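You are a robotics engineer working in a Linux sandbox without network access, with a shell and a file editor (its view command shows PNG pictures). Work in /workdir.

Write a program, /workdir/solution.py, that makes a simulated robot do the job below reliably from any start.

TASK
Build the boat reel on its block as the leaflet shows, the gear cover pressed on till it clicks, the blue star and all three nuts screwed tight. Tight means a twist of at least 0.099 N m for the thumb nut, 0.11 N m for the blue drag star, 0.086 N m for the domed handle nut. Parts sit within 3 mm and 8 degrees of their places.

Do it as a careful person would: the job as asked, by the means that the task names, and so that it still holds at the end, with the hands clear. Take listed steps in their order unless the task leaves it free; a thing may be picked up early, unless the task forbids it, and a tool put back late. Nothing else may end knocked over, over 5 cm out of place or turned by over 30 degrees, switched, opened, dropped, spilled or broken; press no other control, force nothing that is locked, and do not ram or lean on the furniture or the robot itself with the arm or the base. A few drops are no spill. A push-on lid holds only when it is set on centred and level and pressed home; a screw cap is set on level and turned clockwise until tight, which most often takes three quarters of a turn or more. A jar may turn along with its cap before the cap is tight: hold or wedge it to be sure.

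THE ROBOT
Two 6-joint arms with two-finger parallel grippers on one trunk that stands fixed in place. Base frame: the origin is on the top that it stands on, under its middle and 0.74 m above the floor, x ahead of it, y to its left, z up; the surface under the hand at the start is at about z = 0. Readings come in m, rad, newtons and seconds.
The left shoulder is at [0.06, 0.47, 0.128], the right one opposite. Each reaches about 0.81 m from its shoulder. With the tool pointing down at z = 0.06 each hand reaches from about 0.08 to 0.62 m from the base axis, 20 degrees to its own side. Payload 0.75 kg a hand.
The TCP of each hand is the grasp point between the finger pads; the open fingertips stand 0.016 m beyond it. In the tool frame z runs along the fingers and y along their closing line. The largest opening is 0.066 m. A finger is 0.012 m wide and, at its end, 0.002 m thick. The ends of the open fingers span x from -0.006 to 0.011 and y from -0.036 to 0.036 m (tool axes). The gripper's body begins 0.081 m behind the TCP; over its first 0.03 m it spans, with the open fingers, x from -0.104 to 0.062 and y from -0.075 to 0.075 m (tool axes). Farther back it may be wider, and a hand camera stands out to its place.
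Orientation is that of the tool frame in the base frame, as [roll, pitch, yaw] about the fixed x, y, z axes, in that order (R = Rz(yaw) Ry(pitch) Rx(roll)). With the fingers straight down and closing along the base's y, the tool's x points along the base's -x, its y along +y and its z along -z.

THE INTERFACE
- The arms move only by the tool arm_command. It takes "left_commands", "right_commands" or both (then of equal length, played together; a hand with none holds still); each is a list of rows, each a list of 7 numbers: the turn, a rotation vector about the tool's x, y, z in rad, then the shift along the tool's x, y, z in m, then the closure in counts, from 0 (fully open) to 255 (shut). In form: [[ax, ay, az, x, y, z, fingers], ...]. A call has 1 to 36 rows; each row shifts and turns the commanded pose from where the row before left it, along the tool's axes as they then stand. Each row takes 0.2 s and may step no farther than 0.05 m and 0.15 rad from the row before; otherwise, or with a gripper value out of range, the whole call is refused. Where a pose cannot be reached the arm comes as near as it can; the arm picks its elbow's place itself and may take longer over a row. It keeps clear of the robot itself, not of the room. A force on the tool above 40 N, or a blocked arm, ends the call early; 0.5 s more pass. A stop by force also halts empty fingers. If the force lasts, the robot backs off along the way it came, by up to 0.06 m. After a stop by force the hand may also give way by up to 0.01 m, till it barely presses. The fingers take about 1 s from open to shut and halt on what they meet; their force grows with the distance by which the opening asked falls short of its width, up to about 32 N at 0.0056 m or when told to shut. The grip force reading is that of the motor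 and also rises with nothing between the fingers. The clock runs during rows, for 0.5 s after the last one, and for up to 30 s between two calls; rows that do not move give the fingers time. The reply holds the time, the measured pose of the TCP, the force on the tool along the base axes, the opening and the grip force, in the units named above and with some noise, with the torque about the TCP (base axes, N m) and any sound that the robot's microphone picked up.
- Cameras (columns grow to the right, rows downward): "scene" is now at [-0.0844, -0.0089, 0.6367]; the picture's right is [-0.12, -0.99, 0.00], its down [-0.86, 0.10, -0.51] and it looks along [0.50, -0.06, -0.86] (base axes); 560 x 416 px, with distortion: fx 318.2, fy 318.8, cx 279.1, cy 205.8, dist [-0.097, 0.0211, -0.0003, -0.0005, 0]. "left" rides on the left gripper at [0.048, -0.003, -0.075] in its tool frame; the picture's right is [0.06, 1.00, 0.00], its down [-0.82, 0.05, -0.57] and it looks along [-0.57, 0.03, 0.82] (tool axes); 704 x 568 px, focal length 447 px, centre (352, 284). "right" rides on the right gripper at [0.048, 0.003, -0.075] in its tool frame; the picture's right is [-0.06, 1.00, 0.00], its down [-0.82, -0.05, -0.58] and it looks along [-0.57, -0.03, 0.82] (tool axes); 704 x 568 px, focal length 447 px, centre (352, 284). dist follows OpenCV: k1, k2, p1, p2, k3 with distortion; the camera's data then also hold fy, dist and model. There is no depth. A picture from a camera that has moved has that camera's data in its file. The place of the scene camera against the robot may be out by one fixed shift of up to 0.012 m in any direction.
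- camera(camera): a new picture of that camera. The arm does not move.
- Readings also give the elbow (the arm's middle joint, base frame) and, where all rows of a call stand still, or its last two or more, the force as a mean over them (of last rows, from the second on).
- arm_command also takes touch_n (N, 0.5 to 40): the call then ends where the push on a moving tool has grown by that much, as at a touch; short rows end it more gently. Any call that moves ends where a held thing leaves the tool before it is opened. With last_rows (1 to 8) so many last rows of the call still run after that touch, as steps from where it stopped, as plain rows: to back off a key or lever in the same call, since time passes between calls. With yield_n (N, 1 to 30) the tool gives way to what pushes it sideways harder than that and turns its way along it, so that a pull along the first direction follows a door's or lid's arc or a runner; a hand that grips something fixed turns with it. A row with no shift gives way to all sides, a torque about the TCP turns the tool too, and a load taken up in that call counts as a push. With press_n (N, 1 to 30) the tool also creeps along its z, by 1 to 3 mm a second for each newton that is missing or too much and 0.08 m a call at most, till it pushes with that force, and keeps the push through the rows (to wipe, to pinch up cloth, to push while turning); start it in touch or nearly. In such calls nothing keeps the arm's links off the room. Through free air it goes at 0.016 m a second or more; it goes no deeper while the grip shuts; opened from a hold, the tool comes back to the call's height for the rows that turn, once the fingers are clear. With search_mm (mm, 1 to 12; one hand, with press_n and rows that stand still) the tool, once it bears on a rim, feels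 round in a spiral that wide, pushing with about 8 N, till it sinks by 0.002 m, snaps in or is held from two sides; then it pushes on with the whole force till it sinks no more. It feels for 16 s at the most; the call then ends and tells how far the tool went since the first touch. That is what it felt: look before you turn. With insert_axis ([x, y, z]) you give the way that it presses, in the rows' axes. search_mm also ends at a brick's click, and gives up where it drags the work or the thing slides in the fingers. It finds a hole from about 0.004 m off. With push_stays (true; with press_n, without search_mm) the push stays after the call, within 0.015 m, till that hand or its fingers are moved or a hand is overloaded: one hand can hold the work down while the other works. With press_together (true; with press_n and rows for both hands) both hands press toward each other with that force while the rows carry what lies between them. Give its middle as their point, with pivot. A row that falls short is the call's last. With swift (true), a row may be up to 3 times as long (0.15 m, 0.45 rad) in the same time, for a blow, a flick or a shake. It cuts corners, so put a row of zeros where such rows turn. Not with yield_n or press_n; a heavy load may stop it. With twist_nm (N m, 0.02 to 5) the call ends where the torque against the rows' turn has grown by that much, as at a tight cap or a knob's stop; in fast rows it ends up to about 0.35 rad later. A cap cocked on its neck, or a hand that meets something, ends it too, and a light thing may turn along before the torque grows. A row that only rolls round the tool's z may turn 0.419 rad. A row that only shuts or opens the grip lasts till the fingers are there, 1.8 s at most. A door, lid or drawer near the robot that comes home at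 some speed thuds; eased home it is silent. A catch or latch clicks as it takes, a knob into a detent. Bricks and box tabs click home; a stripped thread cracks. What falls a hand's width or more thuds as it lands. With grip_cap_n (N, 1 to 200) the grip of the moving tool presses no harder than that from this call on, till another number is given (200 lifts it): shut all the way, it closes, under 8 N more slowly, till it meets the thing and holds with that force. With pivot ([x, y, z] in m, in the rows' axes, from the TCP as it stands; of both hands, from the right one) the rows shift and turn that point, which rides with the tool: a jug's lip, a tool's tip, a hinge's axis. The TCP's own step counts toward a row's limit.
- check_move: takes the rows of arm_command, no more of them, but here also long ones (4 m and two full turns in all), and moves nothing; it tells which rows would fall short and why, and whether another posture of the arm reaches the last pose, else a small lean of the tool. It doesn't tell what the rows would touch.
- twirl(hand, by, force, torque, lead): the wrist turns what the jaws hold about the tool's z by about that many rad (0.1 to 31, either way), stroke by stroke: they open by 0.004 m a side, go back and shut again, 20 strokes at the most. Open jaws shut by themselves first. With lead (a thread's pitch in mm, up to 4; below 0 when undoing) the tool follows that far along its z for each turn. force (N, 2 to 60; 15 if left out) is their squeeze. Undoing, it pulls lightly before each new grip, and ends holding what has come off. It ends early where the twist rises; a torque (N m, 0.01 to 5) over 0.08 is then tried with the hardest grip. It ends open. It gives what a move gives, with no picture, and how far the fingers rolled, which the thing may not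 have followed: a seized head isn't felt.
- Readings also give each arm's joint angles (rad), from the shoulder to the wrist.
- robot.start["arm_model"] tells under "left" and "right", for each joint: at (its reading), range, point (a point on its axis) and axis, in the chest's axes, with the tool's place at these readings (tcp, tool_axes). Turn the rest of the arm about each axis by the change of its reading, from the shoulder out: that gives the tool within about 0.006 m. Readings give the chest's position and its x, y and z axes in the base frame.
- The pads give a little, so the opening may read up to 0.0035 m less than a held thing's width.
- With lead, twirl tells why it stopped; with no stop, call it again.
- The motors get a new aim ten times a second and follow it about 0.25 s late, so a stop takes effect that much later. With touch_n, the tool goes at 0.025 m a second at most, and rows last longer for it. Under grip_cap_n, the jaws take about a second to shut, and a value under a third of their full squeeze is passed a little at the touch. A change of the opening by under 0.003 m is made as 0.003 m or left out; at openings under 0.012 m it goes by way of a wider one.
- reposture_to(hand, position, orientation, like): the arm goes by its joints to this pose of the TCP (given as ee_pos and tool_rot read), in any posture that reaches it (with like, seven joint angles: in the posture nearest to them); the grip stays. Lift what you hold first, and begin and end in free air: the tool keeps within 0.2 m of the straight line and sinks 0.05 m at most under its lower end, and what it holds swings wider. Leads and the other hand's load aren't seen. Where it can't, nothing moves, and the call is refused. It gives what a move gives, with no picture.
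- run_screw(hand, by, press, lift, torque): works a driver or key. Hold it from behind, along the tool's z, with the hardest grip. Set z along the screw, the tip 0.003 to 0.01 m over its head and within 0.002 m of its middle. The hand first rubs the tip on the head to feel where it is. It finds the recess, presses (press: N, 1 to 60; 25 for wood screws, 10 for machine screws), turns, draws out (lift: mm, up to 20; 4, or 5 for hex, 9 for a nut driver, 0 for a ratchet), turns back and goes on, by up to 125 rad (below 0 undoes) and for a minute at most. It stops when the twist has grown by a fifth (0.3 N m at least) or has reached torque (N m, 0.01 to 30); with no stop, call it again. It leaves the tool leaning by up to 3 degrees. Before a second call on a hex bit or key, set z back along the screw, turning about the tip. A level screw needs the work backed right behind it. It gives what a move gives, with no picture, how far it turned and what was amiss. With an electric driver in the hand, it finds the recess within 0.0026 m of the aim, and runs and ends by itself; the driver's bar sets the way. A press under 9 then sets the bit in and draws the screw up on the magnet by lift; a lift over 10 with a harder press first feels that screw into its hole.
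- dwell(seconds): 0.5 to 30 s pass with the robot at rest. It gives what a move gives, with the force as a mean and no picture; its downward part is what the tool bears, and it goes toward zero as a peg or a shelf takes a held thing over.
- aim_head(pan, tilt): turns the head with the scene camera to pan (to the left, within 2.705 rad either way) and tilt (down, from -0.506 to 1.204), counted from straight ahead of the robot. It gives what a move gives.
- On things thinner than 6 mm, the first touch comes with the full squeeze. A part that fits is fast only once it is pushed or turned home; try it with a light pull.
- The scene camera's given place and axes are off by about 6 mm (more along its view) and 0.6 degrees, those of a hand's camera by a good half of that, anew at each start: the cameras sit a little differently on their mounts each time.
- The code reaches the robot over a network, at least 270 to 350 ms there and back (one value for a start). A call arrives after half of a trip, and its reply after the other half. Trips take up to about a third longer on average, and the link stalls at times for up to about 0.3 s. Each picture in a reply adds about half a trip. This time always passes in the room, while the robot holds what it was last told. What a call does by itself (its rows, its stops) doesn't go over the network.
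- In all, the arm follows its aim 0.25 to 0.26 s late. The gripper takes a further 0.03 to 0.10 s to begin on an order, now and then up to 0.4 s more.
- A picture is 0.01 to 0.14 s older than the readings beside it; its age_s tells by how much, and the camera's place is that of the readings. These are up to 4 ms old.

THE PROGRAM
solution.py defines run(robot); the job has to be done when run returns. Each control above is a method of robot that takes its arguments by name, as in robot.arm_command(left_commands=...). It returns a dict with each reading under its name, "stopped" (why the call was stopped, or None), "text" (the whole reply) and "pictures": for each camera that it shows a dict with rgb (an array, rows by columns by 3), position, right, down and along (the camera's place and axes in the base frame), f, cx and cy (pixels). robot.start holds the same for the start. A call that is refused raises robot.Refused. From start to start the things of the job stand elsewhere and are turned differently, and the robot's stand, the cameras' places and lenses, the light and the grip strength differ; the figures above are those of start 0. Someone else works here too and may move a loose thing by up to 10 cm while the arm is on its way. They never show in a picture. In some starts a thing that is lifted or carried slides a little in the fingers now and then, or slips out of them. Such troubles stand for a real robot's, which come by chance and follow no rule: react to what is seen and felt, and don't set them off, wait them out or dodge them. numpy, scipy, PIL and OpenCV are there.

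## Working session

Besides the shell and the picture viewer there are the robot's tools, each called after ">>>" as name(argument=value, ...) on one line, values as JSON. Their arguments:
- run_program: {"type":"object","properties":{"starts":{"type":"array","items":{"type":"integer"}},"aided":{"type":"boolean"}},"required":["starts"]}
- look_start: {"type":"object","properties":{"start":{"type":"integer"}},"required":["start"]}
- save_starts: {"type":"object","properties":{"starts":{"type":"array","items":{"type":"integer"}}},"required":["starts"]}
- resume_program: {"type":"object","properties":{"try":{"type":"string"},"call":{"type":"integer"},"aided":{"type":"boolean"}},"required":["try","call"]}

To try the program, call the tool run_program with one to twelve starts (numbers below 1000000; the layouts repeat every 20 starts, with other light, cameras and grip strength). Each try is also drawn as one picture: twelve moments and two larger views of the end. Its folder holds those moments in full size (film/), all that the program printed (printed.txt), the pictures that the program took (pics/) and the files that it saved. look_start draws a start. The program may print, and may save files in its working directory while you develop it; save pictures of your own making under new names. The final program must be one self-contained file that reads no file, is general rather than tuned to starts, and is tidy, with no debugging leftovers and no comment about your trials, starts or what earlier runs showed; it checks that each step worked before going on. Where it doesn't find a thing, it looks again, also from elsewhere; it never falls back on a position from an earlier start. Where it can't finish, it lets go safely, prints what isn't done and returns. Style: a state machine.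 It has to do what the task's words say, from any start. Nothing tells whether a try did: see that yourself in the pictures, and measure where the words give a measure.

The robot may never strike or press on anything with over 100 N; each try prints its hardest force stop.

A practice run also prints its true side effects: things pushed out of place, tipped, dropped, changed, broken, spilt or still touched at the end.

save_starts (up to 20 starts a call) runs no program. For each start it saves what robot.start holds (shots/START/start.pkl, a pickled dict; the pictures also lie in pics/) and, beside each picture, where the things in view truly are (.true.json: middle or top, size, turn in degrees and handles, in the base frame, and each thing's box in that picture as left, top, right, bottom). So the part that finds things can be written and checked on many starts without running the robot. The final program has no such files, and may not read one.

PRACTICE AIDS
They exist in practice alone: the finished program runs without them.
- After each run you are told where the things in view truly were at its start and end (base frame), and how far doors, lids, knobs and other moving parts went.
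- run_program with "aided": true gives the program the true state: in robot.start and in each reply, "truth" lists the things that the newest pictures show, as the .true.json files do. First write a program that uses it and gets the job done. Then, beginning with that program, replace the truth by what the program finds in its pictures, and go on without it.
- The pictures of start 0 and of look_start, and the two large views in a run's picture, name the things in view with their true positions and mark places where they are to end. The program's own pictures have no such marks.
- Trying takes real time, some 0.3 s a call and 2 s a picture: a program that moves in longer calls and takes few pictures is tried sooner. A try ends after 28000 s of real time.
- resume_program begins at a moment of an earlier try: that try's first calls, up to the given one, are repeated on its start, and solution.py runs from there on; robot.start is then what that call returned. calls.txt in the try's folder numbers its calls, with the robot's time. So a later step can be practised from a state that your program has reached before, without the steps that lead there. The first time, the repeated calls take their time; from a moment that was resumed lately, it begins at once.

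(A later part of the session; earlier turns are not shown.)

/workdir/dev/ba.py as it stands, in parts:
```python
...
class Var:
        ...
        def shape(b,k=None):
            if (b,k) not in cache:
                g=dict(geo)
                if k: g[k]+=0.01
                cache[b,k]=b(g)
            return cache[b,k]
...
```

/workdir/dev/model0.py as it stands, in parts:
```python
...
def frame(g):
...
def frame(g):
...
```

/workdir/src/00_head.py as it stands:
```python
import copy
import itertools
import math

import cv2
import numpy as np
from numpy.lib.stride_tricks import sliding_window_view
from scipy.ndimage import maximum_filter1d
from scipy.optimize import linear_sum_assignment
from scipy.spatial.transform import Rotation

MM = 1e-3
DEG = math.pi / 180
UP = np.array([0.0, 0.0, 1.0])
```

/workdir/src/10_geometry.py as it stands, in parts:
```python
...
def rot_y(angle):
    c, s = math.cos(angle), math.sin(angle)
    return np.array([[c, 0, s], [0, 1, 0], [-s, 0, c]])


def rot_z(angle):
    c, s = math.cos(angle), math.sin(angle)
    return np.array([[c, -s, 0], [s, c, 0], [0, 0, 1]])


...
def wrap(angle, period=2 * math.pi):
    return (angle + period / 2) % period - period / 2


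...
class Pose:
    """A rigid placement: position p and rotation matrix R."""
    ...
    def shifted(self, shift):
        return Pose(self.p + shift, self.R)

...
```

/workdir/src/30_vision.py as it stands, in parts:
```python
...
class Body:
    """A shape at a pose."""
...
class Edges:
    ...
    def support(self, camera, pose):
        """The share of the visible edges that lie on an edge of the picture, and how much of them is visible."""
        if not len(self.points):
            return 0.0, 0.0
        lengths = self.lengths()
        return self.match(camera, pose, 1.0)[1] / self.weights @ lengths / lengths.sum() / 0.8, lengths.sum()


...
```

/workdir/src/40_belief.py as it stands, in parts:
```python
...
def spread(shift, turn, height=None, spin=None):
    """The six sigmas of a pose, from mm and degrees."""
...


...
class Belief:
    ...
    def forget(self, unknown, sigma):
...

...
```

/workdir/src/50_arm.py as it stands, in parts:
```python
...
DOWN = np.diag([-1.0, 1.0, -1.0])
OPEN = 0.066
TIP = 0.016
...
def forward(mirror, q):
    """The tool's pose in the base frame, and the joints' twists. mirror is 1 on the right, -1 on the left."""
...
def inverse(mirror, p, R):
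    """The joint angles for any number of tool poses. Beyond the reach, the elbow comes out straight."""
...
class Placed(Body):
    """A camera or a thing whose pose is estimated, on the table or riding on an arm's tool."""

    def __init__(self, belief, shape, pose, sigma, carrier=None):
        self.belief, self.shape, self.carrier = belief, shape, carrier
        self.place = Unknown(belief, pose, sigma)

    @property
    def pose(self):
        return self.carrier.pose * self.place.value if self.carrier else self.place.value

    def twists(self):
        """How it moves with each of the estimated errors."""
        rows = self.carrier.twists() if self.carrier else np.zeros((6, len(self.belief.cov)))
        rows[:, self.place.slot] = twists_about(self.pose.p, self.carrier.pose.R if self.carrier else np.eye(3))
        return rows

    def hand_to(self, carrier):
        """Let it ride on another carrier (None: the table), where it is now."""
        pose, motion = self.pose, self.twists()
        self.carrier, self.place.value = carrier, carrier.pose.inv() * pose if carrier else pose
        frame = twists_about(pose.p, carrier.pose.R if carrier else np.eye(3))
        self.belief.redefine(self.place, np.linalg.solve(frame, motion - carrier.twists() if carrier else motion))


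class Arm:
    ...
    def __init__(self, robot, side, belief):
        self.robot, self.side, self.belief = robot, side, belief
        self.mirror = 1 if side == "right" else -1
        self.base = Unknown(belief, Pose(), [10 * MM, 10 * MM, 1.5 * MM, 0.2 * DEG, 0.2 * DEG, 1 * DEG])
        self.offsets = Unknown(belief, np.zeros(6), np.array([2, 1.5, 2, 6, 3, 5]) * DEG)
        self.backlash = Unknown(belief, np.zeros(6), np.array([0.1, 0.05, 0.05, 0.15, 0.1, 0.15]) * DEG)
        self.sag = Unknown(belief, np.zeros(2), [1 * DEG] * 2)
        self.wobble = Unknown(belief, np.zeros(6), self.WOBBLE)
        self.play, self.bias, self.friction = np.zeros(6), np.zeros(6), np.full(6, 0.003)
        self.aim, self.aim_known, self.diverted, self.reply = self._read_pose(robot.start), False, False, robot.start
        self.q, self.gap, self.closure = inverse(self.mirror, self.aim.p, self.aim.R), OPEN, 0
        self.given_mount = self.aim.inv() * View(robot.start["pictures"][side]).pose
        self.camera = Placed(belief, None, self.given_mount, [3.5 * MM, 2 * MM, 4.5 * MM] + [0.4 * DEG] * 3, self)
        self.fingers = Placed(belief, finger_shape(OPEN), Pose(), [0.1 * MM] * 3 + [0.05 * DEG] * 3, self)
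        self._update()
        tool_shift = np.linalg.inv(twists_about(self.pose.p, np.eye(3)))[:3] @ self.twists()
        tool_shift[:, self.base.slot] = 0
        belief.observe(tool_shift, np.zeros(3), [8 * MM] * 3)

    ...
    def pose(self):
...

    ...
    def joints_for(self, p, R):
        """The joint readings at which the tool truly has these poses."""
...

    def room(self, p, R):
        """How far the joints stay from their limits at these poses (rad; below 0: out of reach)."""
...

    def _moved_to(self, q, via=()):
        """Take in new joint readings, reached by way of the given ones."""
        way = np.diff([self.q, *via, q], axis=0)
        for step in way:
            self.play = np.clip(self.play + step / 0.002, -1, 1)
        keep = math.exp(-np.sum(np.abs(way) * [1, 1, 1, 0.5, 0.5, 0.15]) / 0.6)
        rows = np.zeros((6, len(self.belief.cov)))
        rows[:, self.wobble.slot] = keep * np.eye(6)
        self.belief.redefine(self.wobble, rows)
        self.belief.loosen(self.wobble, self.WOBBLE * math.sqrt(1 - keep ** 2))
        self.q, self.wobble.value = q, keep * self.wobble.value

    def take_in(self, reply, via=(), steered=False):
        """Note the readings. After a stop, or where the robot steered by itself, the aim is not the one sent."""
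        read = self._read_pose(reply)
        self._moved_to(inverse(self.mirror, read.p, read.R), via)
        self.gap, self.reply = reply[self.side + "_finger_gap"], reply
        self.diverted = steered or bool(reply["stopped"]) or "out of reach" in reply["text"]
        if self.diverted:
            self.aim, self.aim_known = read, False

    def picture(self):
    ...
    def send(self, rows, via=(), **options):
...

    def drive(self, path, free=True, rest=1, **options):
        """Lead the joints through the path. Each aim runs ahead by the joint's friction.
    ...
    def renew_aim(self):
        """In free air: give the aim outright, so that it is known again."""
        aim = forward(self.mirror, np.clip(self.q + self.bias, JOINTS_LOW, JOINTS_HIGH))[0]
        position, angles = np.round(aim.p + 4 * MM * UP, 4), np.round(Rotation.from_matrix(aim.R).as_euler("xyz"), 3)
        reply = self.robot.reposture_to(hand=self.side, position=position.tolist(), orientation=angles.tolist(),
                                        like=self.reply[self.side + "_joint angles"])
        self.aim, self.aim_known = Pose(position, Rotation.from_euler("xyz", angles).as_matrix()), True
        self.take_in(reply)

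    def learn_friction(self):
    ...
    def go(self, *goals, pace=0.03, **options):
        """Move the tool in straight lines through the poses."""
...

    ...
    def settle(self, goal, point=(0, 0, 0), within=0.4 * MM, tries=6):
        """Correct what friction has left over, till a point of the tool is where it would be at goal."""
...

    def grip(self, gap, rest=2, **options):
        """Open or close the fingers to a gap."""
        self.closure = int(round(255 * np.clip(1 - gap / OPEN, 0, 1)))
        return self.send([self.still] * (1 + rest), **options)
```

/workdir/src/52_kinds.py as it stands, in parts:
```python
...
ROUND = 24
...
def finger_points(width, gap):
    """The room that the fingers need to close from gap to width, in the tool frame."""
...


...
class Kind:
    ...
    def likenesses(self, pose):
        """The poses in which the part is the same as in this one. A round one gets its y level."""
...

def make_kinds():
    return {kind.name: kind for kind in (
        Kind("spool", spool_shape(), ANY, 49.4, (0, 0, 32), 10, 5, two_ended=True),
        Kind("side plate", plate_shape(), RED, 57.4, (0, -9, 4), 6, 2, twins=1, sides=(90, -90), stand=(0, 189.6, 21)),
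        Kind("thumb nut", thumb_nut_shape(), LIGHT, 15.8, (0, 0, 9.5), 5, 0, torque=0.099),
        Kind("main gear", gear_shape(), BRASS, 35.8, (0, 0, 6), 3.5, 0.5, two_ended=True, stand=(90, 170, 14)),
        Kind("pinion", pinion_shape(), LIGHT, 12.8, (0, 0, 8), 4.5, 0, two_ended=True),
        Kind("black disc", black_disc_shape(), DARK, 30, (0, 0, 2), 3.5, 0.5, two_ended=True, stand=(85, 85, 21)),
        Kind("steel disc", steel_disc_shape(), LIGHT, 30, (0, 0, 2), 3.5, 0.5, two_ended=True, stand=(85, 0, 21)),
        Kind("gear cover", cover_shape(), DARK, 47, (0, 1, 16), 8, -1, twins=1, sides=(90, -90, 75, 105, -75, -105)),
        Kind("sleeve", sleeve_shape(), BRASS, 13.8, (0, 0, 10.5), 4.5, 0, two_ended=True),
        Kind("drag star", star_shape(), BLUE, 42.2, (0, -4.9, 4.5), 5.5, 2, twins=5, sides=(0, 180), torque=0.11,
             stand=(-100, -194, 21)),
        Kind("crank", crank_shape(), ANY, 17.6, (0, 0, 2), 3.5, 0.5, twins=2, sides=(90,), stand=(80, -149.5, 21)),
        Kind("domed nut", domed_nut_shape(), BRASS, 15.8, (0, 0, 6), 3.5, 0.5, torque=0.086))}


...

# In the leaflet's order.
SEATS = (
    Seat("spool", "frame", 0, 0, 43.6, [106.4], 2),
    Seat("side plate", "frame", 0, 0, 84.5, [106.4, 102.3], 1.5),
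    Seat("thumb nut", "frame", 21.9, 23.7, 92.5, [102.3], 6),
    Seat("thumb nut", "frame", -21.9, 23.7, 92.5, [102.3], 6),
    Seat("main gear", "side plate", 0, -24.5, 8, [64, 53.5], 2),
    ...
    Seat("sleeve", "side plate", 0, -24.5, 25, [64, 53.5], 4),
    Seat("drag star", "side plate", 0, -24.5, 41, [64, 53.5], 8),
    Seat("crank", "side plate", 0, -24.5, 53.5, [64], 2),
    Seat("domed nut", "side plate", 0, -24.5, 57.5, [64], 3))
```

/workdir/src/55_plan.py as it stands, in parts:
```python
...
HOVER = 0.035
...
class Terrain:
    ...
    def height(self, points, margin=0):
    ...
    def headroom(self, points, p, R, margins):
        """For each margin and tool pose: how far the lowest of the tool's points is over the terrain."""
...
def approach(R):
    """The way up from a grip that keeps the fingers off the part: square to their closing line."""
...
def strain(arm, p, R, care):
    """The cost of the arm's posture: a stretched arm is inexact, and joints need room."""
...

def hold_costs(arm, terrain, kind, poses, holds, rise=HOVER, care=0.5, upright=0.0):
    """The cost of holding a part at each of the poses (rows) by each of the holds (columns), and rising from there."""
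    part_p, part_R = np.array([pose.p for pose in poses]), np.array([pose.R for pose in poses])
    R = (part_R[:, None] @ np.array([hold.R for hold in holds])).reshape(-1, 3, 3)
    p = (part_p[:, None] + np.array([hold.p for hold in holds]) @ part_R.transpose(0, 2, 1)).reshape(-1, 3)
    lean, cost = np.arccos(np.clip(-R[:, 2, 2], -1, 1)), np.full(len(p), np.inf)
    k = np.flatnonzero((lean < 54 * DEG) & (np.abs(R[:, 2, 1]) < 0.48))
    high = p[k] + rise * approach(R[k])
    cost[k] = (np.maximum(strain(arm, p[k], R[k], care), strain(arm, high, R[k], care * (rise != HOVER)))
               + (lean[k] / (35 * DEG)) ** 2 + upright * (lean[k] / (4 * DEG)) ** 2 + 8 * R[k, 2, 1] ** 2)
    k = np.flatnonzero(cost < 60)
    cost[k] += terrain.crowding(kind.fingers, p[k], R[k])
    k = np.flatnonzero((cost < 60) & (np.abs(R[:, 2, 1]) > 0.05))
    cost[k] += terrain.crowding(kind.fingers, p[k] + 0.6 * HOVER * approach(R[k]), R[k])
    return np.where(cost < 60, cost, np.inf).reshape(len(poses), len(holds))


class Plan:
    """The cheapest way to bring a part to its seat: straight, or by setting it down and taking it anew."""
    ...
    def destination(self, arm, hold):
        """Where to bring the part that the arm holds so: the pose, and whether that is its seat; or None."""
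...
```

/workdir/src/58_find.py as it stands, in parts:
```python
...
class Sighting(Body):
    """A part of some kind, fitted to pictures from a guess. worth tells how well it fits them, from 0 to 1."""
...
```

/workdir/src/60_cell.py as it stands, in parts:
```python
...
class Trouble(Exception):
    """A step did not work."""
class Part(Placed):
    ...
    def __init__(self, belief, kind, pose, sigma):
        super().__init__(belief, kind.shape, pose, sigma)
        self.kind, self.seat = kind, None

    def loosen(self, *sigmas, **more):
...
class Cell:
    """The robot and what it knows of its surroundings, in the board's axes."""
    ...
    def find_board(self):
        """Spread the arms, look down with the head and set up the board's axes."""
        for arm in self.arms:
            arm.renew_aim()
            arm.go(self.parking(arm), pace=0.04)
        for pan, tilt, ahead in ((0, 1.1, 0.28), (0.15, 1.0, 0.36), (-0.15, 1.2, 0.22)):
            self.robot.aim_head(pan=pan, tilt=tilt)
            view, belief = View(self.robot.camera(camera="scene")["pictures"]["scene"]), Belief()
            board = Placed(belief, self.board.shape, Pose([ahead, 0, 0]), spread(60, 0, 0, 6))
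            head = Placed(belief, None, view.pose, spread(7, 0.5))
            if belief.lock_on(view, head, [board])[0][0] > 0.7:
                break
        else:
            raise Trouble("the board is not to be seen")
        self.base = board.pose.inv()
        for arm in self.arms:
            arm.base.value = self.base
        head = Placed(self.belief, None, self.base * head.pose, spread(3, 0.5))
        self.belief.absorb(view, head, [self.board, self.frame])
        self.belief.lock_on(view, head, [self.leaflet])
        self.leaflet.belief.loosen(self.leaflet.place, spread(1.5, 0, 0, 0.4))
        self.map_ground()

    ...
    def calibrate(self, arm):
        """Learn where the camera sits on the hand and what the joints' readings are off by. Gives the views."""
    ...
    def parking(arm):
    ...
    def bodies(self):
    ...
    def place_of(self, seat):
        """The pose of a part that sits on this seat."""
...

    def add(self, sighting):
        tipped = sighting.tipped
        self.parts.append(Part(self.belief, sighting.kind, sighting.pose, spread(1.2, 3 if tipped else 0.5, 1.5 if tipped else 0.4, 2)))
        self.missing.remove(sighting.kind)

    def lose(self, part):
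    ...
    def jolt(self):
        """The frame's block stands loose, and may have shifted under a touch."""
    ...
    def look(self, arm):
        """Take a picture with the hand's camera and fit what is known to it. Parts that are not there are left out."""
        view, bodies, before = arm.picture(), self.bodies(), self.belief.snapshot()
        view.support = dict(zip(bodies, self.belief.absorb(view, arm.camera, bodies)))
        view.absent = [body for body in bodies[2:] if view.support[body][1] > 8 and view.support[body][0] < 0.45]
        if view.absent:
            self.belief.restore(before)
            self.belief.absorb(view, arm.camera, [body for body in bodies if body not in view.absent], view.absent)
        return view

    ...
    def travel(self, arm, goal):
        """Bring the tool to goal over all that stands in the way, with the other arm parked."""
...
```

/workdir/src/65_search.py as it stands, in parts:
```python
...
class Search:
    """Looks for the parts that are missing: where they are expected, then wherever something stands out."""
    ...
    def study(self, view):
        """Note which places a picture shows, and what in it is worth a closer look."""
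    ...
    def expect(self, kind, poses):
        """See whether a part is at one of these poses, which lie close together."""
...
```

```bash
cd /workdir; cat > src/70_hand.py <<'E'
# ---------------------------------------------------------------- handling one part

PITCH = 1 * MM
LONG_STROKE, SHORT_STROKE = 4.9, 0.6
FIRST_ROLL, LAST_ROLL = -2.2, 2.8
SEATED = 2.6 * MM


class Handling:
    """What one arm does with one part."""

    def __init__(self, cell, arm, part):
        self.cell, self.arm, self.part, self.kind = cell, arm, part, part.kind
        self.seat, self.target, self.width = None, Pose(), part.kind.width
        self.origin, self.rest, self.clicks = None, part.pose, arm.clicks

    def head_for(self, pose, seat=None):
        self.seat, self.target = seat, self.cell.place_of(seat).inv() * pose if seat else pose

    @property
    def place(self):
        """Where the part is to go: target counts from its seat, if it has one."""
        return self.cell.place_of(self.seat) * self.target if self.seat else self.target

    @property
    def offset(self):
        """The part's pose as seen from where it is to go."""
        return self.place.inv() * self.part.pose

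    @property
    def held(self):
        return self.part.carrier is self.arm and self.arm.gap > 2.5 * MM

    def holding(self, up):
        """The tool pose at which the held part is that far over its place."""
        return self.place.shifted(up * (self.place.R[:, 2] if self.seat else UP)) * self.part.place.value.inv()

    def look(self):
        view = self.cell.look(self.arm)
        share, length = view.support[self.part]
        if self.held and share < 0.62 and length > 8:
            self.refind(view)
        elif self.part in view.absent:
            raise Trouble(f"the {self.kind.name} is not where it was")
        return view

    def refind(self, view):
        """See how the part lies after it has slid between the fingers."""
        arm, part, pad = self.arm, self.part, Pose(np.array([2.5, 0, 12]) * MM)
        known = [body for body in self.cell.bodies() if body is not part]
        slides = [Pose(np.array([x, 0, z]) * MM, rot_y(turn * DEG))
                  for x in (-3.5, 0, 3.5) for z in (-3, 0, 3, 6) for turn in (-24, -12, 0, 12, 24)]
        best = max((Sighting(self.kind, arm.pose * pad * slide * pad.inv() * part.place.value, True, [view], known)
                    for slide in slides), key=lambda sighting: sighting.worth)
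        if best.worth < FAINT:
            raise Trouble(f"the {self.kind.name} is not to be made out between the fingers")
        part.place.value = arm.pose.inv() * best.pose
        self.cell.belief.forget(part.place, spread(1, 2))
        self.cell.look(arm)

    def check(self):
        if self.arm.diverted or (self.part.carrier is self.arm and not self.held):
            raise Trouble(f"the move with the {self.kind.name} was cut short")

    def opening(self, tool):
        """The widest handy gap for which the fingers have room at this tool pose."""
        terrain = self.cell.terrain(self.part)
        for spare in (14, 11, 8, 6):
            gap = min(self.width + spare * MM, OPEN)
            if terrain.headroom(finger_points(self.width, gap), tool.p[None], tool.R[None], (3,))[0][0] > 0.9 * MM:
                break
        return gap

    def reach(self, goal, gap):
        """Come down to a tool pose, which goal() gives anew after each look, with the fingers that far apart."""
        def over(up):
            return goal().shifted(up * approach(goal().R))

        self.cell.travel(self.arm, over(HOVER))
        self.arm.grip(gap, 0)
        for up, pace in ((0.4 * HOVER, 0.01), (0, 0.005)):
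            self.look()
            self.arm.go(over(up), pace=pace)
            self.check()

    def close(self):
        self.arm.grip(0)
        if not -4.5 * MM < self.arm.gap - self.width < 3 * MM:
            raise Trouble(f"the fingers did not close on the {self.kind.name}")

    def pick(self, likeness, hold):
        arm, part = self.arm, self.part
        part.place.value, self.width = part.carrier.pose.inv() * likeness if part.carrier else likeness, hold.width
        self.origin = likeness * hold
        self.reach(lambda: part.pose * hold, self.opening(self.origin))
        self.look()
        arm.settle(part.pose * hold, TIP * UP, 0.6 * MM, 3)
        self.close()
        part.hand_to(arm)
        part.loosen(0.7, 1.5)
        self.look()
        self.rise(0.025)
        self.check()
        part.loosen(0.4, 1)
        self.look()

    def rise(self, way):
        self.arm.go(self.arm.pose.shifted(way * approach(self.arm.pose.R)), pace=0.008)

    def carry(self, up):
        """Bring the part over its place. Tells whether it still lies in the fingers as before."""
        before = self.part.place.value
        self.cell.travel(self.arm, self.holding(up + 12 * MM))
        self.check()
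        self.part.loosen(0.6, 1.5)
        self.look()
        slide = before.inv() * self.part.place.value
        if np.linalg.norm(slide(self.kind.grip) - self.kind.grip) > 2 * MM or slide.tilt > 4 * DEG:
            return False
        self.arm.go(self.holding(up + 1 * MM), pace=0.005)
        self.check()
        self.part.loosen(0.2, 0.5)
        self.look()
        return True

    def centre(self, up):
        """Hold the part exactly over its place."""
        for _ in range(3):
            self.arm.settle(self.holding(up), self.part.place.value.p, 0.35 * MM, 4)
            self.check()
            self.look()
            if np.linalg.norm(self.offset.p[:2]) < 0.45 * MM:
                break

    def lower(self, up):
        way = self.offset.p[2] - up
        if way > 0.5 * MM:
            self.arm.go(self.holding(up), pace=max(1.5 * MM, way / 10), free=False)
            self.check()

    def press(self, force, **options):
        """Push straight down on the part's place."""
        axis = self.arm.pose.R.T @ -self.place.R[:, 2]
        self.arm.send([self.arm.still] * (2 if options else 15), press_n=force, insert_axis=axis.tolist(), **options)
        self.part.loosen(0.7, 2)
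        self.cell.jolt()
        self.look()

    def slide_on(self):
        """Lower the part along its pin, feeling for the way where it catches."""
        seat = self.seat
        for rim in seat.rims:
            if self.offset.p[2] > rim + 4 * MM:
                self.lower(rim + 2 * MM)
            self.lower(max(rim - 5 * MM, seat.leave - 1.5 * MM))
            self.pass_down(max(rim - 1.7 * MM, seat.leave + 1 * MM))
        self.lower(seat.leave)
        self.pass_down(seat.leave + 2.5 * MM)

    def pass_down(self, height):
        if self.offset.p[2] > height:
            self.press(6, search_mm=2)
        if self.offset.p[2] > height:
            raise Trouble(f"the {self.kind.name} does not go on to its pin")

    def set_down(self):
        self.lower(-0.5 * MM)
        self.let_go()
        self.part.loosen(0.5, 0.5)
        self.look()

    def let_go(self):
        """Open the fingers and rise clear of the part."""
        self.arm.grip(self.opening(self.arm.pose), 1)
        if self.part.carrier is self.arm:
            self.part.hand_to(self.seat and self.cell.frame)
        self.rise(0.03)

    def lift_off(self):
        """Raise the held part, so far that it is off its pin if it was on it."""
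        near = self.seat and np.linalg.norm(self.offset.p[:2]) < 0.02
        self.rise(max(self.seat.top - self.offset.p[2] if near else 0, 0) + 0.012)

    def put_back(self):
        """Let the part go just over where it was taken from, however it lies in the fingers."""
        points = (self.origin * self.part.place.value)(self.part.shape.skin)
        up = max((self.cell.terrain().height(points) - points[:, 2]).max(), 0) + 1 * MM
        self.seat = None
        self.cell.travel(self.arm, self.origin.shifted((up + HOVER) * UP))
        self.arm.go(self.origin.shifted(up * UP), pace=0.005, free=False)
        self.let_go()

    def leave_seated(self):
        """Let go, and see whether the part has come to lie on its seat."""
        part = self.part
        self.let_go()
        part.place.value = self.cell.frame.pose.inv() * self.place * Pose(R=rot_z(self.offset.yaw))
        self.cell.belief.forget(part.place, spread(0.5, 1, 1.5, 2))
        self.cell.jolt()
        self.look()
        if not self.cell.sits_on(part, self.seat, SEATED):
            raise Trouble(f"the {self.kind.name} does not sit on its seat")

    def snap_on(self):
        """Press the cover home till it clicks: in the grip first, then with the fingertips on its top."""
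        arm, part = self.arm, self.part
        for force in (20, 24):
            if self.held and arm.clicks == self.clicks:
                self.press(force)
        if arm.clicks == self.clicks:
            if self.held:
                self.let_go()
            top = (self.kind.height + 3 * MM) * UP
            R = upright(arm, part.pose(top), TIP * UP)[1]
            R = R @ rot_z(wrap(Pose(R=R @ DOWN).yaw - part.pose.yaw, math.pi))
            self.reach(lambda: Pose(part.pose(top) - R @ (TIP * UP), R), 0.025)
            self.press(30)
            self.rise(0.035)
        if arm.clicks == self.clicks:
            raise Trouble(f"the {self.kind.name} has not clicked")

    def _rolled(self, R, roll, pivot, sunk=0.0):
        """The tool rolled from the orientation R, with its point pivot on the part's axis."""
        R = R @ rot_z(roll)
        return Pose(self.place([0, 0, max(self.offset.p[2] - sunk, 0) + self.kind.grip[2]]) - R @ pivot, R)

    def _stroke(self, poses, twist):
        """Turn the nut by leading the tool through the poses, as far as the arm can. Tells whether the twist stopped it."""
        arm, part, first = self.arm, self.part, self.arm.pose
        poses = list(itertools.takewhile(lambda pose: arm.room(pose.p, pose.R) > 0, poses))
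        if len(poses) < 3:
            return False
        roll = arm.roll
        arm.drive([arm.joints_for(pose.p, pose.R) for pose in poses], free=False, rest=3, twist_nm=twist)
        turned = arm.roll - roll + wrap(-Pose(R=arm.pose.R @ first.R.T).yaw - arm.roll + roll)
        sunk = min(turned * PITCH / (2 * math.pi), max(self.offset.p[2], 0))
        part.place.value *= Pose(-sunk * UP, rot_z(-turned))
        part.loosen(0.2, 0.5, 0.5, 4)
        self.cell.jolt()
        return "torque" in (arm.reply["stopped"] or "")

    def _regrip(self, R, roll, pivot):
        """Open, go round the nut to about that roll and take it anew."""
        arm, kind, centred = self.arm, self.kind, pivot * [1, 0, 1]
        gap = min(2 * kind.radius + 10 * MM, OPEN)
        if kind.twins != ROUND:
            roll += wrap(Pose(R=R @ rot_z(roll) @ DOWN).yaw - self.part.pose.yaw + 0.3, 2 * math.pi / kind.twins) - 0.3
        if np.linalg.norm(arm.pose(pivot) - self._rolled(R, roll, pivot)(pivot)) > 0.015:
            self.reach(lambda: self._rolled(R, roll, pivot), gap)
        else:
            arm.grip(gap, 0)
            here = self._rolled(R, arm.roll, centred)
            if np.linalg.norm(here.p - arm.pose.p) > 2 * MM or here.R[:, 2] @ arm.pose.R[:, 2] < math.cos(2 * DEG):
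                arm.go(here, free=False)
            arm.roll_to(roll)
        self.look()
        arm.settle(self._rolled(R, roll, pivot), pivot, 0.8 * MM, 3)
        self.close()

    def screw(self):
        """Turn the nut down its thread in long strokes, make sure of the stop with a fresh grip, then tighten it twice."""
        arm, part, kind = self.arm, self.part, self.kind
        if self.held:
            part.hand_to(self.cell.frame)
            axis = Pose(part.pose.p, self.place.R)
            turns = np.arange(0.144, LAST_ROLL - arm.roll, 0.144)[:33]
            self._stroke([axis * Pose(-turn * PITCH / (2 * math.pi) * UP, rot_z(-turn)) * axis.inv() * arm.pose for turn in turns],
                         1.5 * kind.torque)
        pivot = np.array([0.5 * MM, -kind.grip[1], TIP - kind.depth * MM])
        R = upright(arm, self.place((self.seat.leave / 2 + kind.grip[2]) * UP), pivot)[1]
        stops, long_strokes = 0, 0
        while stops < 4:
            long_strokes += not stops
            if long_strokes > 16:
                raise Trouble(f"the {kind.name} does not get tight")
            pivot[0] = 2.5 * MM if stops else 0.5 * MM
            self._regrip(R, arm.roll if stops and arm.roll < 1.2 else FIRST_ROLL, pivot)
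            way, step = (SHORT_STROKE, 0.06) if stops else (min(LONG_STROKE, LAST_ROLL - arm.roll), 0.144)
            stopped = self._stroke([self._rolled(R, arm.roll + turn, pivot, turn * PITCH / (2 * math.pi))
                                    for turn in np.arange(step, way, step)], (1.3 if stops < 2 else 2.1) * kind.torque)
            stops = stops + 1 if stopped or stops >= 2 else 0
E
cat > src/80_job.py <<'E'
# ---------------------------------------------------------------- the job, as a state machine

State = enum.Enum("State", "SET_UP SEARCH CHOOSE PICK CARRY SET_DOWN FIT PRESS SCREW CHECK RECOVER FINISH END")

PATIENCE = 10


class Job:
    """Each state is a method that gives the next state. Trouble in any of them leads to RECOVER."""

    def __init__(self, robot):
        self.robot, self.cell = robot, Cell(robot)
        self.todo, self.awkward = list(SEATS), None
        self.hand, self.plan, self.grasp = None, None, None
        self.views, self.hints, self.lost_at = [], [], None
        self.troubles, self.picks, self.carries, self.shun = 0, 0, 0, []

    def run(self):
        state = State.SET_UP
        while state is not State.END:
            try:
                state = getattr(self, state.name.lower())()
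            except (Trouble, self.robot.Refused) as trouble:
                print(f"{state.name}: {trouble}")
                self.troubles += 1
                state = State.END if state is State.FINISH else State.RECOVER if self.troubles < PATIENCE else State.FINISH
        left = [seat.kind for seat in self.todo]
        print("Not done: " + ", ".join(left) if left else "The reel is built.")

    def set_up(self):
        """Find the board, and learn the errors of both arms and their cameras."""
        cell = self.cell
        cell.find_board()
        self.views = [view for arm in cell.arms for view in cell.calibrate(arm)]
        self.hints = [(kind, [kind.stand]) for kind in cell.missing if kind.stand]
        return State.SEARCH

    def search(self):
        """Look for the parts whose place is not known; a second time more thoroughly."""
        for thorough in (False, True):
            search = Search(self.cell, self.lost_at, thorough)
            for view in self.views:
                search.study(view)
            for kind, poses in self.hints:
                if kind in self.cell.missing:
                    search.expect(kind, poses)
            search.run()
            self.views = []
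            if not self.cell.missing or (self.awkward is not None and self.loose(self.todo[0])):
                break
        self.hints, self.lost_at = [], None
        return State.CHOOSE

    def loose(self, seat):
        return [part for part in self.cell.parts if part.kind.name == seat.kind and not part.seat]

    def choose(self):
        """Decide on the next part and how to take it."""
        cell, self.hand = self.cell, None
        if not self.todo:
            return State.FINISH
        seat, gone = self.todo[0], [part for part in cell.parts if part.doubts >= 2 and not part.seat]
        if gone:
            self.lost_at = gone[0].pose.p
            cell.lose(gone[0])
            return State.SEARCH
        if not self.loose(seat):
            raise Trouble(f"the {seat.kind} is not to be found")
        if self.awkward is None:
            self.awkward = [part for part in cell.parts if cell.hard_to_get_later(part)]
        while self.awkward:
            part = self.awkward.pop()
            if part in cell.parts and self.plan_for([part], cell.seat_for(part), straight=False):
                return State.PICK
        for part in self.loose(seat):
            state = self.go_on_from_pin(part, seat)
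            if state:
                return state
        self.picks += 1
        if self.picks > 14 or not self.plan_for(self.loose(seat), seat):
            raise Trouble(f"there is no way to take the {seat.kind}")
        return State.PICK

    def plan_for(self, parts, seat, straight=True):
        """Plan for the easiest of the parts. Tells whether there is a way."""
        cell, options = self.cell, []
        for part in parts:
            plan = Plan(cell.arms, cell.terrain(part), part.kind, seat, cell.place_of(seat), straight)
            grasp = plan.grasp(part.pose, self.shun)
            options += [(plan, grasp, part)] * bool(grasp)
        if options:
            self.plan, self.grasp, part = min(options, key=lambda option: option[0].cost)
            self.hand = Handling(cell, self.grasp[0], part)
        return bool(options)

    def go_on_from_pin(self, part, seat):
        """The state to go on with if the part is far enough down its pin already."""
        cell, fastened = self.cell, part.kind.torque or part.kind.name == "gear cover"
        if not cell.sits_on(part, seat, seat.leave + SEATED if fastened else SEATED):
            return None
        part.hand_to(cell.frame)
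        if not fastened:
            part.seat = self.todo.pop(0)
            return State.CHOOSE
        self.hand = Handling(cell, min(cell.arms, key=lambda arm: upright(arm, part.pose(part.kind.grip), TIP * UP)[0]), part)
        self.hand.head_for(cell.place_of(seat), seat)
        return State.SCREW if part.kind.torque else State.PRESS

    def pick(self):
        self.carries = 0
        self.hand.pick(*self.grasp[1:])
        return State.CARRY

    def carry(self):
        """Bring the part over its pin, or over a place from where it can be taken better."""
        hand = self.hand
        self.carries += 1
        self.plan.straight &= self.carries < 4
        way = self.plan.destination(hand.arm, hand.part.place.value.inv())
        if not way or self.carries > 6:
            hand.put_back()
            raise Trouble(f"the {hand.kind.name} lay badly in the fingers")
        hand.head_for(way[0], self.plan.seat if way[1] else None)
        if not hand.carry(hand.seat.top + 2 * MM if hand.seat else 4 * MM):
            return State.CARRY
        return State.FIT if hand.seat else State.SET_DOWN

    def set_down(self):
        self.hand.set_down()
        return State.CHOOSE

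    def fit(self):
        hand = self.hand
        hand.centre(hand.seat.top + 2 * MM)
        hand.slide_on()
        return State.SCREW if hand.kind.torque else State.PRESS if hand.kind.name == "gear cover" else State.CHECK

    def press(self):
        self.hand.snap_on()
        return State.CHECK

    def screw(self):
        self.hand.screw()
        return State.CHECK

    def check(self):
        """Let go, and count the part as mounted once it is seen on its seat."""
        self.hand.leave_seated()
        self.hand.part.seat = self.todo.pop(0)
        self.troubles, self.picks, self.shun = 0, 0, []
        return State.CHOOSE

    def recover(self):
        """Go on with a part that is still in the hand; otherwise get clear and look for it anew."""
        cell, hand = self.cell, self.hand
        if cell.ground is None or not cell.parts and not self.views and not self.hints:
            return State.SET_UP
        if not hand:
            return State.SEARCH
        arm, part = hand.arm, hand.part
        if part.carrier is arm:
            arm.grip(0)
        if hand.held:
            hand.lift_off()
            return State.CARRY
        self.hand, self.lost_at = None, part.pose(part.kind.middle)
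        if hand.origin and part.carrier is None and np.linalg.norm(arm.pose.p - hand.origin.p) < 0.01:
            self.shun.append((arm, hand.origin.R))
        self.hints = [(part.kind, poses) for poses in hand.hints() if np.linalg.norm((poses[0].p - part.pose.p)[:2]) < 0.04]
        cell.lose(part)
        hand.withdraw()
        return State.SEARCH

    def finish(self):
        """Empty the hands and take them away."""
        hand = self.hand
        if hand and hand.held:
            hand.lift_off()
            hand.put_back()
        elif hand:
            hand.withdraw()
        if self.cell.working:
            self.cell.travel(self.cell.working, self.cell.parking(self.cell.working))
        return State.END


def run(robot):
    Job(robot).run()
E
python - <<'E'
import re
def sub(p,a,b,n=1):
    s=open(p).read(); assert a in s,(p,a); open(p,'w').write(s.replace(a,b) if n==0 else s.replace(a,b,n))
sub('src/00_head.py','import copy\n','import copy\nimport enum\n')
sub('src/70_hand.py','''    def leave_seated(self):''','''    def withdraw(self):
        """Get the empty hand clear."""
        self.arm.grip(max(self.arm.gap, self.opening(self.arm.pose)), 1)
        self.rise(0.035)

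    def hints(self):
        """Groups of poses where the part may well be once it is out of the hand: where it lay, or on its pin."""
        groups = [[self.rest]]
        if self.seat:
            yaws = [self.offset.yaw + turn for turn in (0, -0.3, 0.3, -0.6, 0.6)][:1 if self.kind.twins == ROUND else None]
            groups.insert(0, [self.place * Pose(up * UP, rot_z(yaw)) for up in np.arange(0, self.seat.top + 2 * MM, 3 * MM) for yaw in yaws])
        return groups

    def leave_seated(self):''')
sub('src/50_arm.py','''        self.q, self.gap, self.closure = inverse(self.mirror, self.aim.p, self.aim.R), OPEN, 0''','''        self.q, self.gap, self.closure, self.clicks = inverse(self.mirror, self.aim.p, self.aim.R), OPEN, 0, 0''')
sub('src/50_arm.py','''        if self.diverted:
            self.aim, self.aim_known = read, False
''','''        self.clicks += "snap" in reply["text"] or "click" in reply["text"]
        if self.diverted:
            self.aim, self.aim_known = forward(self.mirror, self.q + self.bias)[0] if reply["stopped"] else read, False
''')
sub('src/50_arm.py','''        reply = self.robot.reposture_to(hand=self.side, position=position.tolist(), orientation=angles.tolist(),
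                                        like=self.reply[self.side + "_joint angles"])
        self.aim, self.aim_known = Pose(position, Rotation.from_euler("xyz", angles).as_matrix()), True
        self.take_in(reply)
''','''        self.aim_known = True
        try:
            reply = self.robot.reposture_to(hand=self.side, position=position.tolist(), orientation=angles.tolist(),
                                            like=self.reply[self.side + "_joint angles"])
        except self.robot.Refused:
            return
        self.aim = Pose(position, Rotation.from_euler("xyz", angles).as_matrix())
        self.take_in(reply)
''')
sub('src/50_arm.py','''    def grip(self, gap''','''    @property
    def roll(self):
        """The last joint's angle, counted about the tool's z."""
        return self.mirror * self.q[5]

    def roll_to(self, roll):
        """Roll the tool quickly about its own z."""
        count = math.ceil(abs(roll - self.roll) / 0.4 - 0.05)
        if count > 0:
            step = round((roll - self.roll) / (count + 0.05), 4)
            self.aim *= Pose(R=rot_z(step * count))
            self.send([[0, 0, step, 0, 0, 0, self.closure]] * count + [self.still])

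    def grip(self, gap''')
sub('src/55_plan.py','''def hold_costs(''','''def upright(arm, point, pivot):
    """The cost and the orientation, at roll 0, that is as near to upright as the arm can be with the tool's pivot at point."""
    leans = np.array([[0, 0, 0]] + [rot_z(way * DEG)[0] * lean * DEG for lean in (2, 4, 6, 9) for way in range(0, 360, 45)])
    R = np.array([rot(lean) @ DOWN for lean in leans])
    p = point - R @ pivot
    cost = strain(arm, p, R, 1.0) + np.sum(leans ** 2, axis=1) / (3 * DEG) ** 2
    k = np.argmin(cost)
    return cost[k], R[k] @ rot_z(-arm.mirror * arm.joints_for(p[k], R[k])[5])


def hold_costs(''')
sub('src/60_cell.py','self.kind, self.seat = kind, None','self.kind, self.seat, self.doubts = kind, None, 0')
sub('src/60_cell.py','self.leaflet.belief.loosen','self.belief.loosen')
sub('src/60_cell.py','''    def add(self, sighting):''','''    def seat_for(self, part):
        return [seat for seat in SEATS if seat.kind == part.kind.name][-1]

    def sits_on(self, part, seat, height):
        """Whether the part is on the seat's pin, turned the right way and no farther up than height."""
        offsets = [self.place_of(seat).inv() * pose for pose in part.kind.likenesses(part.pose)]
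        return any(np.linalg.norm(offset.p[:2]) < SEATED and -SEATED < offset.p[2] < height and offset.tilt < 7 * DEG
                   and (part.kind.torque or part.kind.twins == ROUND or abs(offset.yaw) < 7 * DEG) for offset in offsets)

    def hard_to_get_later(self, part):
        """Whether the growing reel will be in the way of taking the part, so that it is better moved now."""
        if np.linalg.norm((part.pose.p - SPINDLE)[:2]) > 0.15:
            return False
        seat = self.seat_for(part)
        built = [Body(self.kinds[other.kind].shape, self.place_of(other)) for other in SEATS[:SEATS.index(seat)]]
        later = Plan(self.arms, self.terrain(part, built), part.kind, seat, self.place_of(seat))
        later.grasp(part.pose)
        if later.cost < 8:
            return False
        now = Plan(self.arms, self.terrain(part), part.kind, seat, self.place_of(seat), straight=False)
        now.grasp(part.pose)
        return now.cost < later.cost - 1

    def add(self, sighting):''')
sub('src/60_cell.py','''        if view.absent:
''','''        for part in self.parts:
            if view.support[part][1] > 12 and part.carrier is None:
                part.doubts = part.doubts + 1 if part in view.absent else 0
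        if view.absent:
''')
sub('src/70_hand.py','SEATED = 2.6 * MM\n','')
sub('src/52_kinds.py','# In the leaflet','SEATED = 2.6 * MM\n\n# In the leaflet')
sub('src/52_kinds.py','41, [64, 53.5], 8)','41, [64, 53.5], 7)')
sub('src/52_kinds.py','57.5, [64], 3)','56.8, [64], 5)')
E
grep -n "centre\|lower\|press\|left:\|^#\|TRUE" runs/027_start11/log.txt | cut -c1-175 | tail -42
```

```text
130:  left: t=1130 gap 44.2 Mz -0.03 Fz -6 part [-0.31 -0.05  0.93] tilt 0.2 yaw -0.1 tip [ 4.7  -0.75 32.89] 
132:  TRUE steel disc [  0. -25. 108.] [0.106, 0.11] yaw -45.0 tilt 0 
134:# gear cover
137:  lower -0.5: t=1163 gap 45.7 Mz -0.09 Fz 6 part [0.14 0.66 0.58] tilt 0.1 yaw 0.1 tip [0.1  0.35 8.18] 
139:  centre 58.0: t=1207 gap 46.1 Mz -0.02 Fz -4 part [ 0.1  -0.11 59.04] tilt 0.3 yaw -0.0 tip [ 0.11 -1.92 66.76] 
141:  lower 51.0: t=1211 gap 46.1 Mz -0.04 Fz 2 part [ 0.31  0.1  51.97] tilt 0.1 yaw -0.1 tip [ 0.3  -1.73 59.68] 
142:  lower 2.0: t=1215 gap 46.1 Mz -0.02 Fz 4 part [0.1  0.18 2.86] tilt 0.2 yaw 0.3 tip [ 0.08 -1.63 10.57] 
143:  press 12.0: t=1219 gap 46.1 Mz 0.00 Fz 15 part [0.16 0.86 1.76] tilt 0.8 yaw 0.4 tip [ 0.1  -1.12  9.41] 
144:  press 20.0: t=1223 gap 46.1 Mz -0.01 Fz 24 part [-0.01  0.2   0.69] tilt 0.1 yaw 0.4 tip [ 0.06 -0.95  7.05]  heard: snap
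145:  press 28.0: t=1228 gap 45.1 Mz 0.08 Fz 31 part [-0.03  3.55 -6.24] tilt 5.5 yaw 0.8 tip [0.05 3.35 0.11] 
146:  left: t=1233 gap 53.0 Mz -0.03 Fz -4 part [-0.    0.    0.69] tilt 0.1 yaw 0.4 tip [ 2.1  -2.95  9.6 ] 
148:  TRUE gear cover [  0. -18. 104.] [0.093, 0.115] yaw -90.0 tilt 0 
150:# sleeve
152:  centre 41.0: t=1264 gap 12.1 Mz 0.06 Fz 1 part [-0.13 -0.04 40.82] tilt 0.7 yaw -0.2 tip [ 1.97  0.15 45.61] 
154:  lower 34.0: t=1268 gap 12.1 Mz 0.14 Fz 4 part [-0.07  0.67 33.12] tilt 0.1 yaw 0.0 tip [ 1.99  0.83 37.93] 
155:  lower 30.5: t=1270 gap 12.1 Mz 0.08 Fz 2 part [ 0.15  0.27 30.69] tilt 0.1 yaw 0.2 tip [ 2.2   0.42 35.5 ] 
156:  lower 23.5: t=1273 gap 12.1 Mz 0.15 Fz 4 part [-0.17  0.27 23.01] tilt 0.1 yaw -0.1 tip [ 1.89  0.41 27.81] 
157:  lower 4.0: t=1276 gap 12.1 Mz 0.11 Fz 4 part [-0.18  0.42  5.41] tilt 0.2 yaw -0.0 tip [ 1.9   0.56 10.21] 
158:  left: t=1280 gap 20.2 Mz -0.07 Fz -6 part [0.01 0.57 0.24] tilt 0.8 yaw 0.0 tip [ 2.18  0.41 36.54] 
160:  TRUE sleeve [  0. -24. 117.] [0.109, 0.125] yaw -98.0 tilt 0 
162:# drag star
164:  centre 25.0: t=1327 gap 41.4 Mz 0.02 Fz 2 part [ 0.02 -0.07 25.25] tilt 0.3 yaw 0.4 tip [-0.99 -4.55 23.84] 
166:  lower 18.0: t=1331 gap 41.4 Mz 0.04 Fz 4 part [ 0.29 -0.26 16.96] tilt 0.2 yaw 0.1 tip [-0.75 -4.74 15.55] 
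167:  lower 14.5: t=1333 gap 41.4 Mz 0.02 Fz 2 part [ 0.16 -0.48 16.63] tilt 0.2 yaw -0.0 tip [-0.89 -4.96 15.23] 
168:  lower 7.5: t=1336 gap 41.4 Mz 0.08 Fz 4 part [ 0.21 -0.09  8.72] tilt 0.2 yaw -0.1 tip [-0.85 -4.57  7.32] 
169:  lower 8.0: t=1338 gap 41.4 Mz -0.02 Fz -2 part [0.25 0.18 7.64] tilt 0.2 yaw -0.1 tip [-0.8  -4.29  6.24] 
189:  left: t=1559 gap 56.2 Mz 0.00 Fz -7 part [0.09 0.11 0.82] tilt 0.4 yaw -13.2 tip [ 2.32  4.59 42.78] 
191:  TRUE drag star [  1. -25. 131.] [0.126, 0.135] yaw -1.0 tilt 0 
193:# crank
195:  centre 12.5: t=1614 gap 15.8 Mz -0.03 Fz -3 part [-0.28 -0.05 11.66] tilt 0.5 yaw 0.1 tip [-0.32  1.54 11.28] 
197:  lower 5.5: t=1618 gap 15.8 Mz 0.01 Fz 7 part [-1.16 -0.54 10.24] tilt 0.3 yaw -0.1 tip [-1.19  1.04  9.84] 
198:  press 6.0: t=1624 gap 15.8 Mz 0.01 Fz -2 part [ 0.13  1.89 -0.92] tilt 0.5 yaw -0.3 tip [ 0.02  2.81 -1.69] stopped in row 2 (right hand): it sank and bears again, or is
199:  lower 2.0: t=1624 gap 15.8 Mz 0.01 Fz -2 part [ 0.13  1.89 -0.92] tilt 0.5 yaw -0.3 tip [ 0.02  2.81 -1.69] stopped in row 2 (right hand): it sank and bears again, or is
200:  left: t=1628 gap 23.8 Mz 0.01 Fz -6 part [-0.2   0.61  0.36] tilt 2.2 yaw -0.3 tip [-0.77  2.5  36.59] 
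202:  TRUE crank [  0. -25. 151.] [0.137, 0.164] yaw 89.0 tilt 0 
204:# domed nut
207:  lower -0.5: t=1665 gap 14.6 Mz 0.22 Fz 5 part [ 0.64  0.37 -0.89] tilt 0.1 yaw -0.2 tip [0.47 0.36 7.68] 
209:  centre 8.5: t=1702 gap 14.2 Mz 0.01 Fz 2 part [-0.21 -0.02  8.99] tilt 0.5 yaw -0.1 tip [ 0.36  0.01 11.81] 
211:  lower 1.5: t=1706 gap 14.2 Mz 0.01 Fz 10 part [-0.2  -0.18  4.26] tilt 0.3 yaw 0.0 tip [ 0.39 -0.15  7.07] 
212:  lower 3.0: t=1708 gap 14.2 Mz 0.10 Fz 11 part [-0.21 -0.17  4.26] tilt 0.2 yaw -0.1 tip [ 0.38 -0.14  7.07] 
234:  left: t=1938 gap 29.9 Mz -0.10 Fz -7 part [-0.13  0.18 -0.57] tilt 0.4 yaw -99.5 tip [-0.78  1.08 41.76] 
236:  TRUE domed nut [  0. -25. 148.] [0.141, 0.155] yaw -156.0 tilt 0 
```

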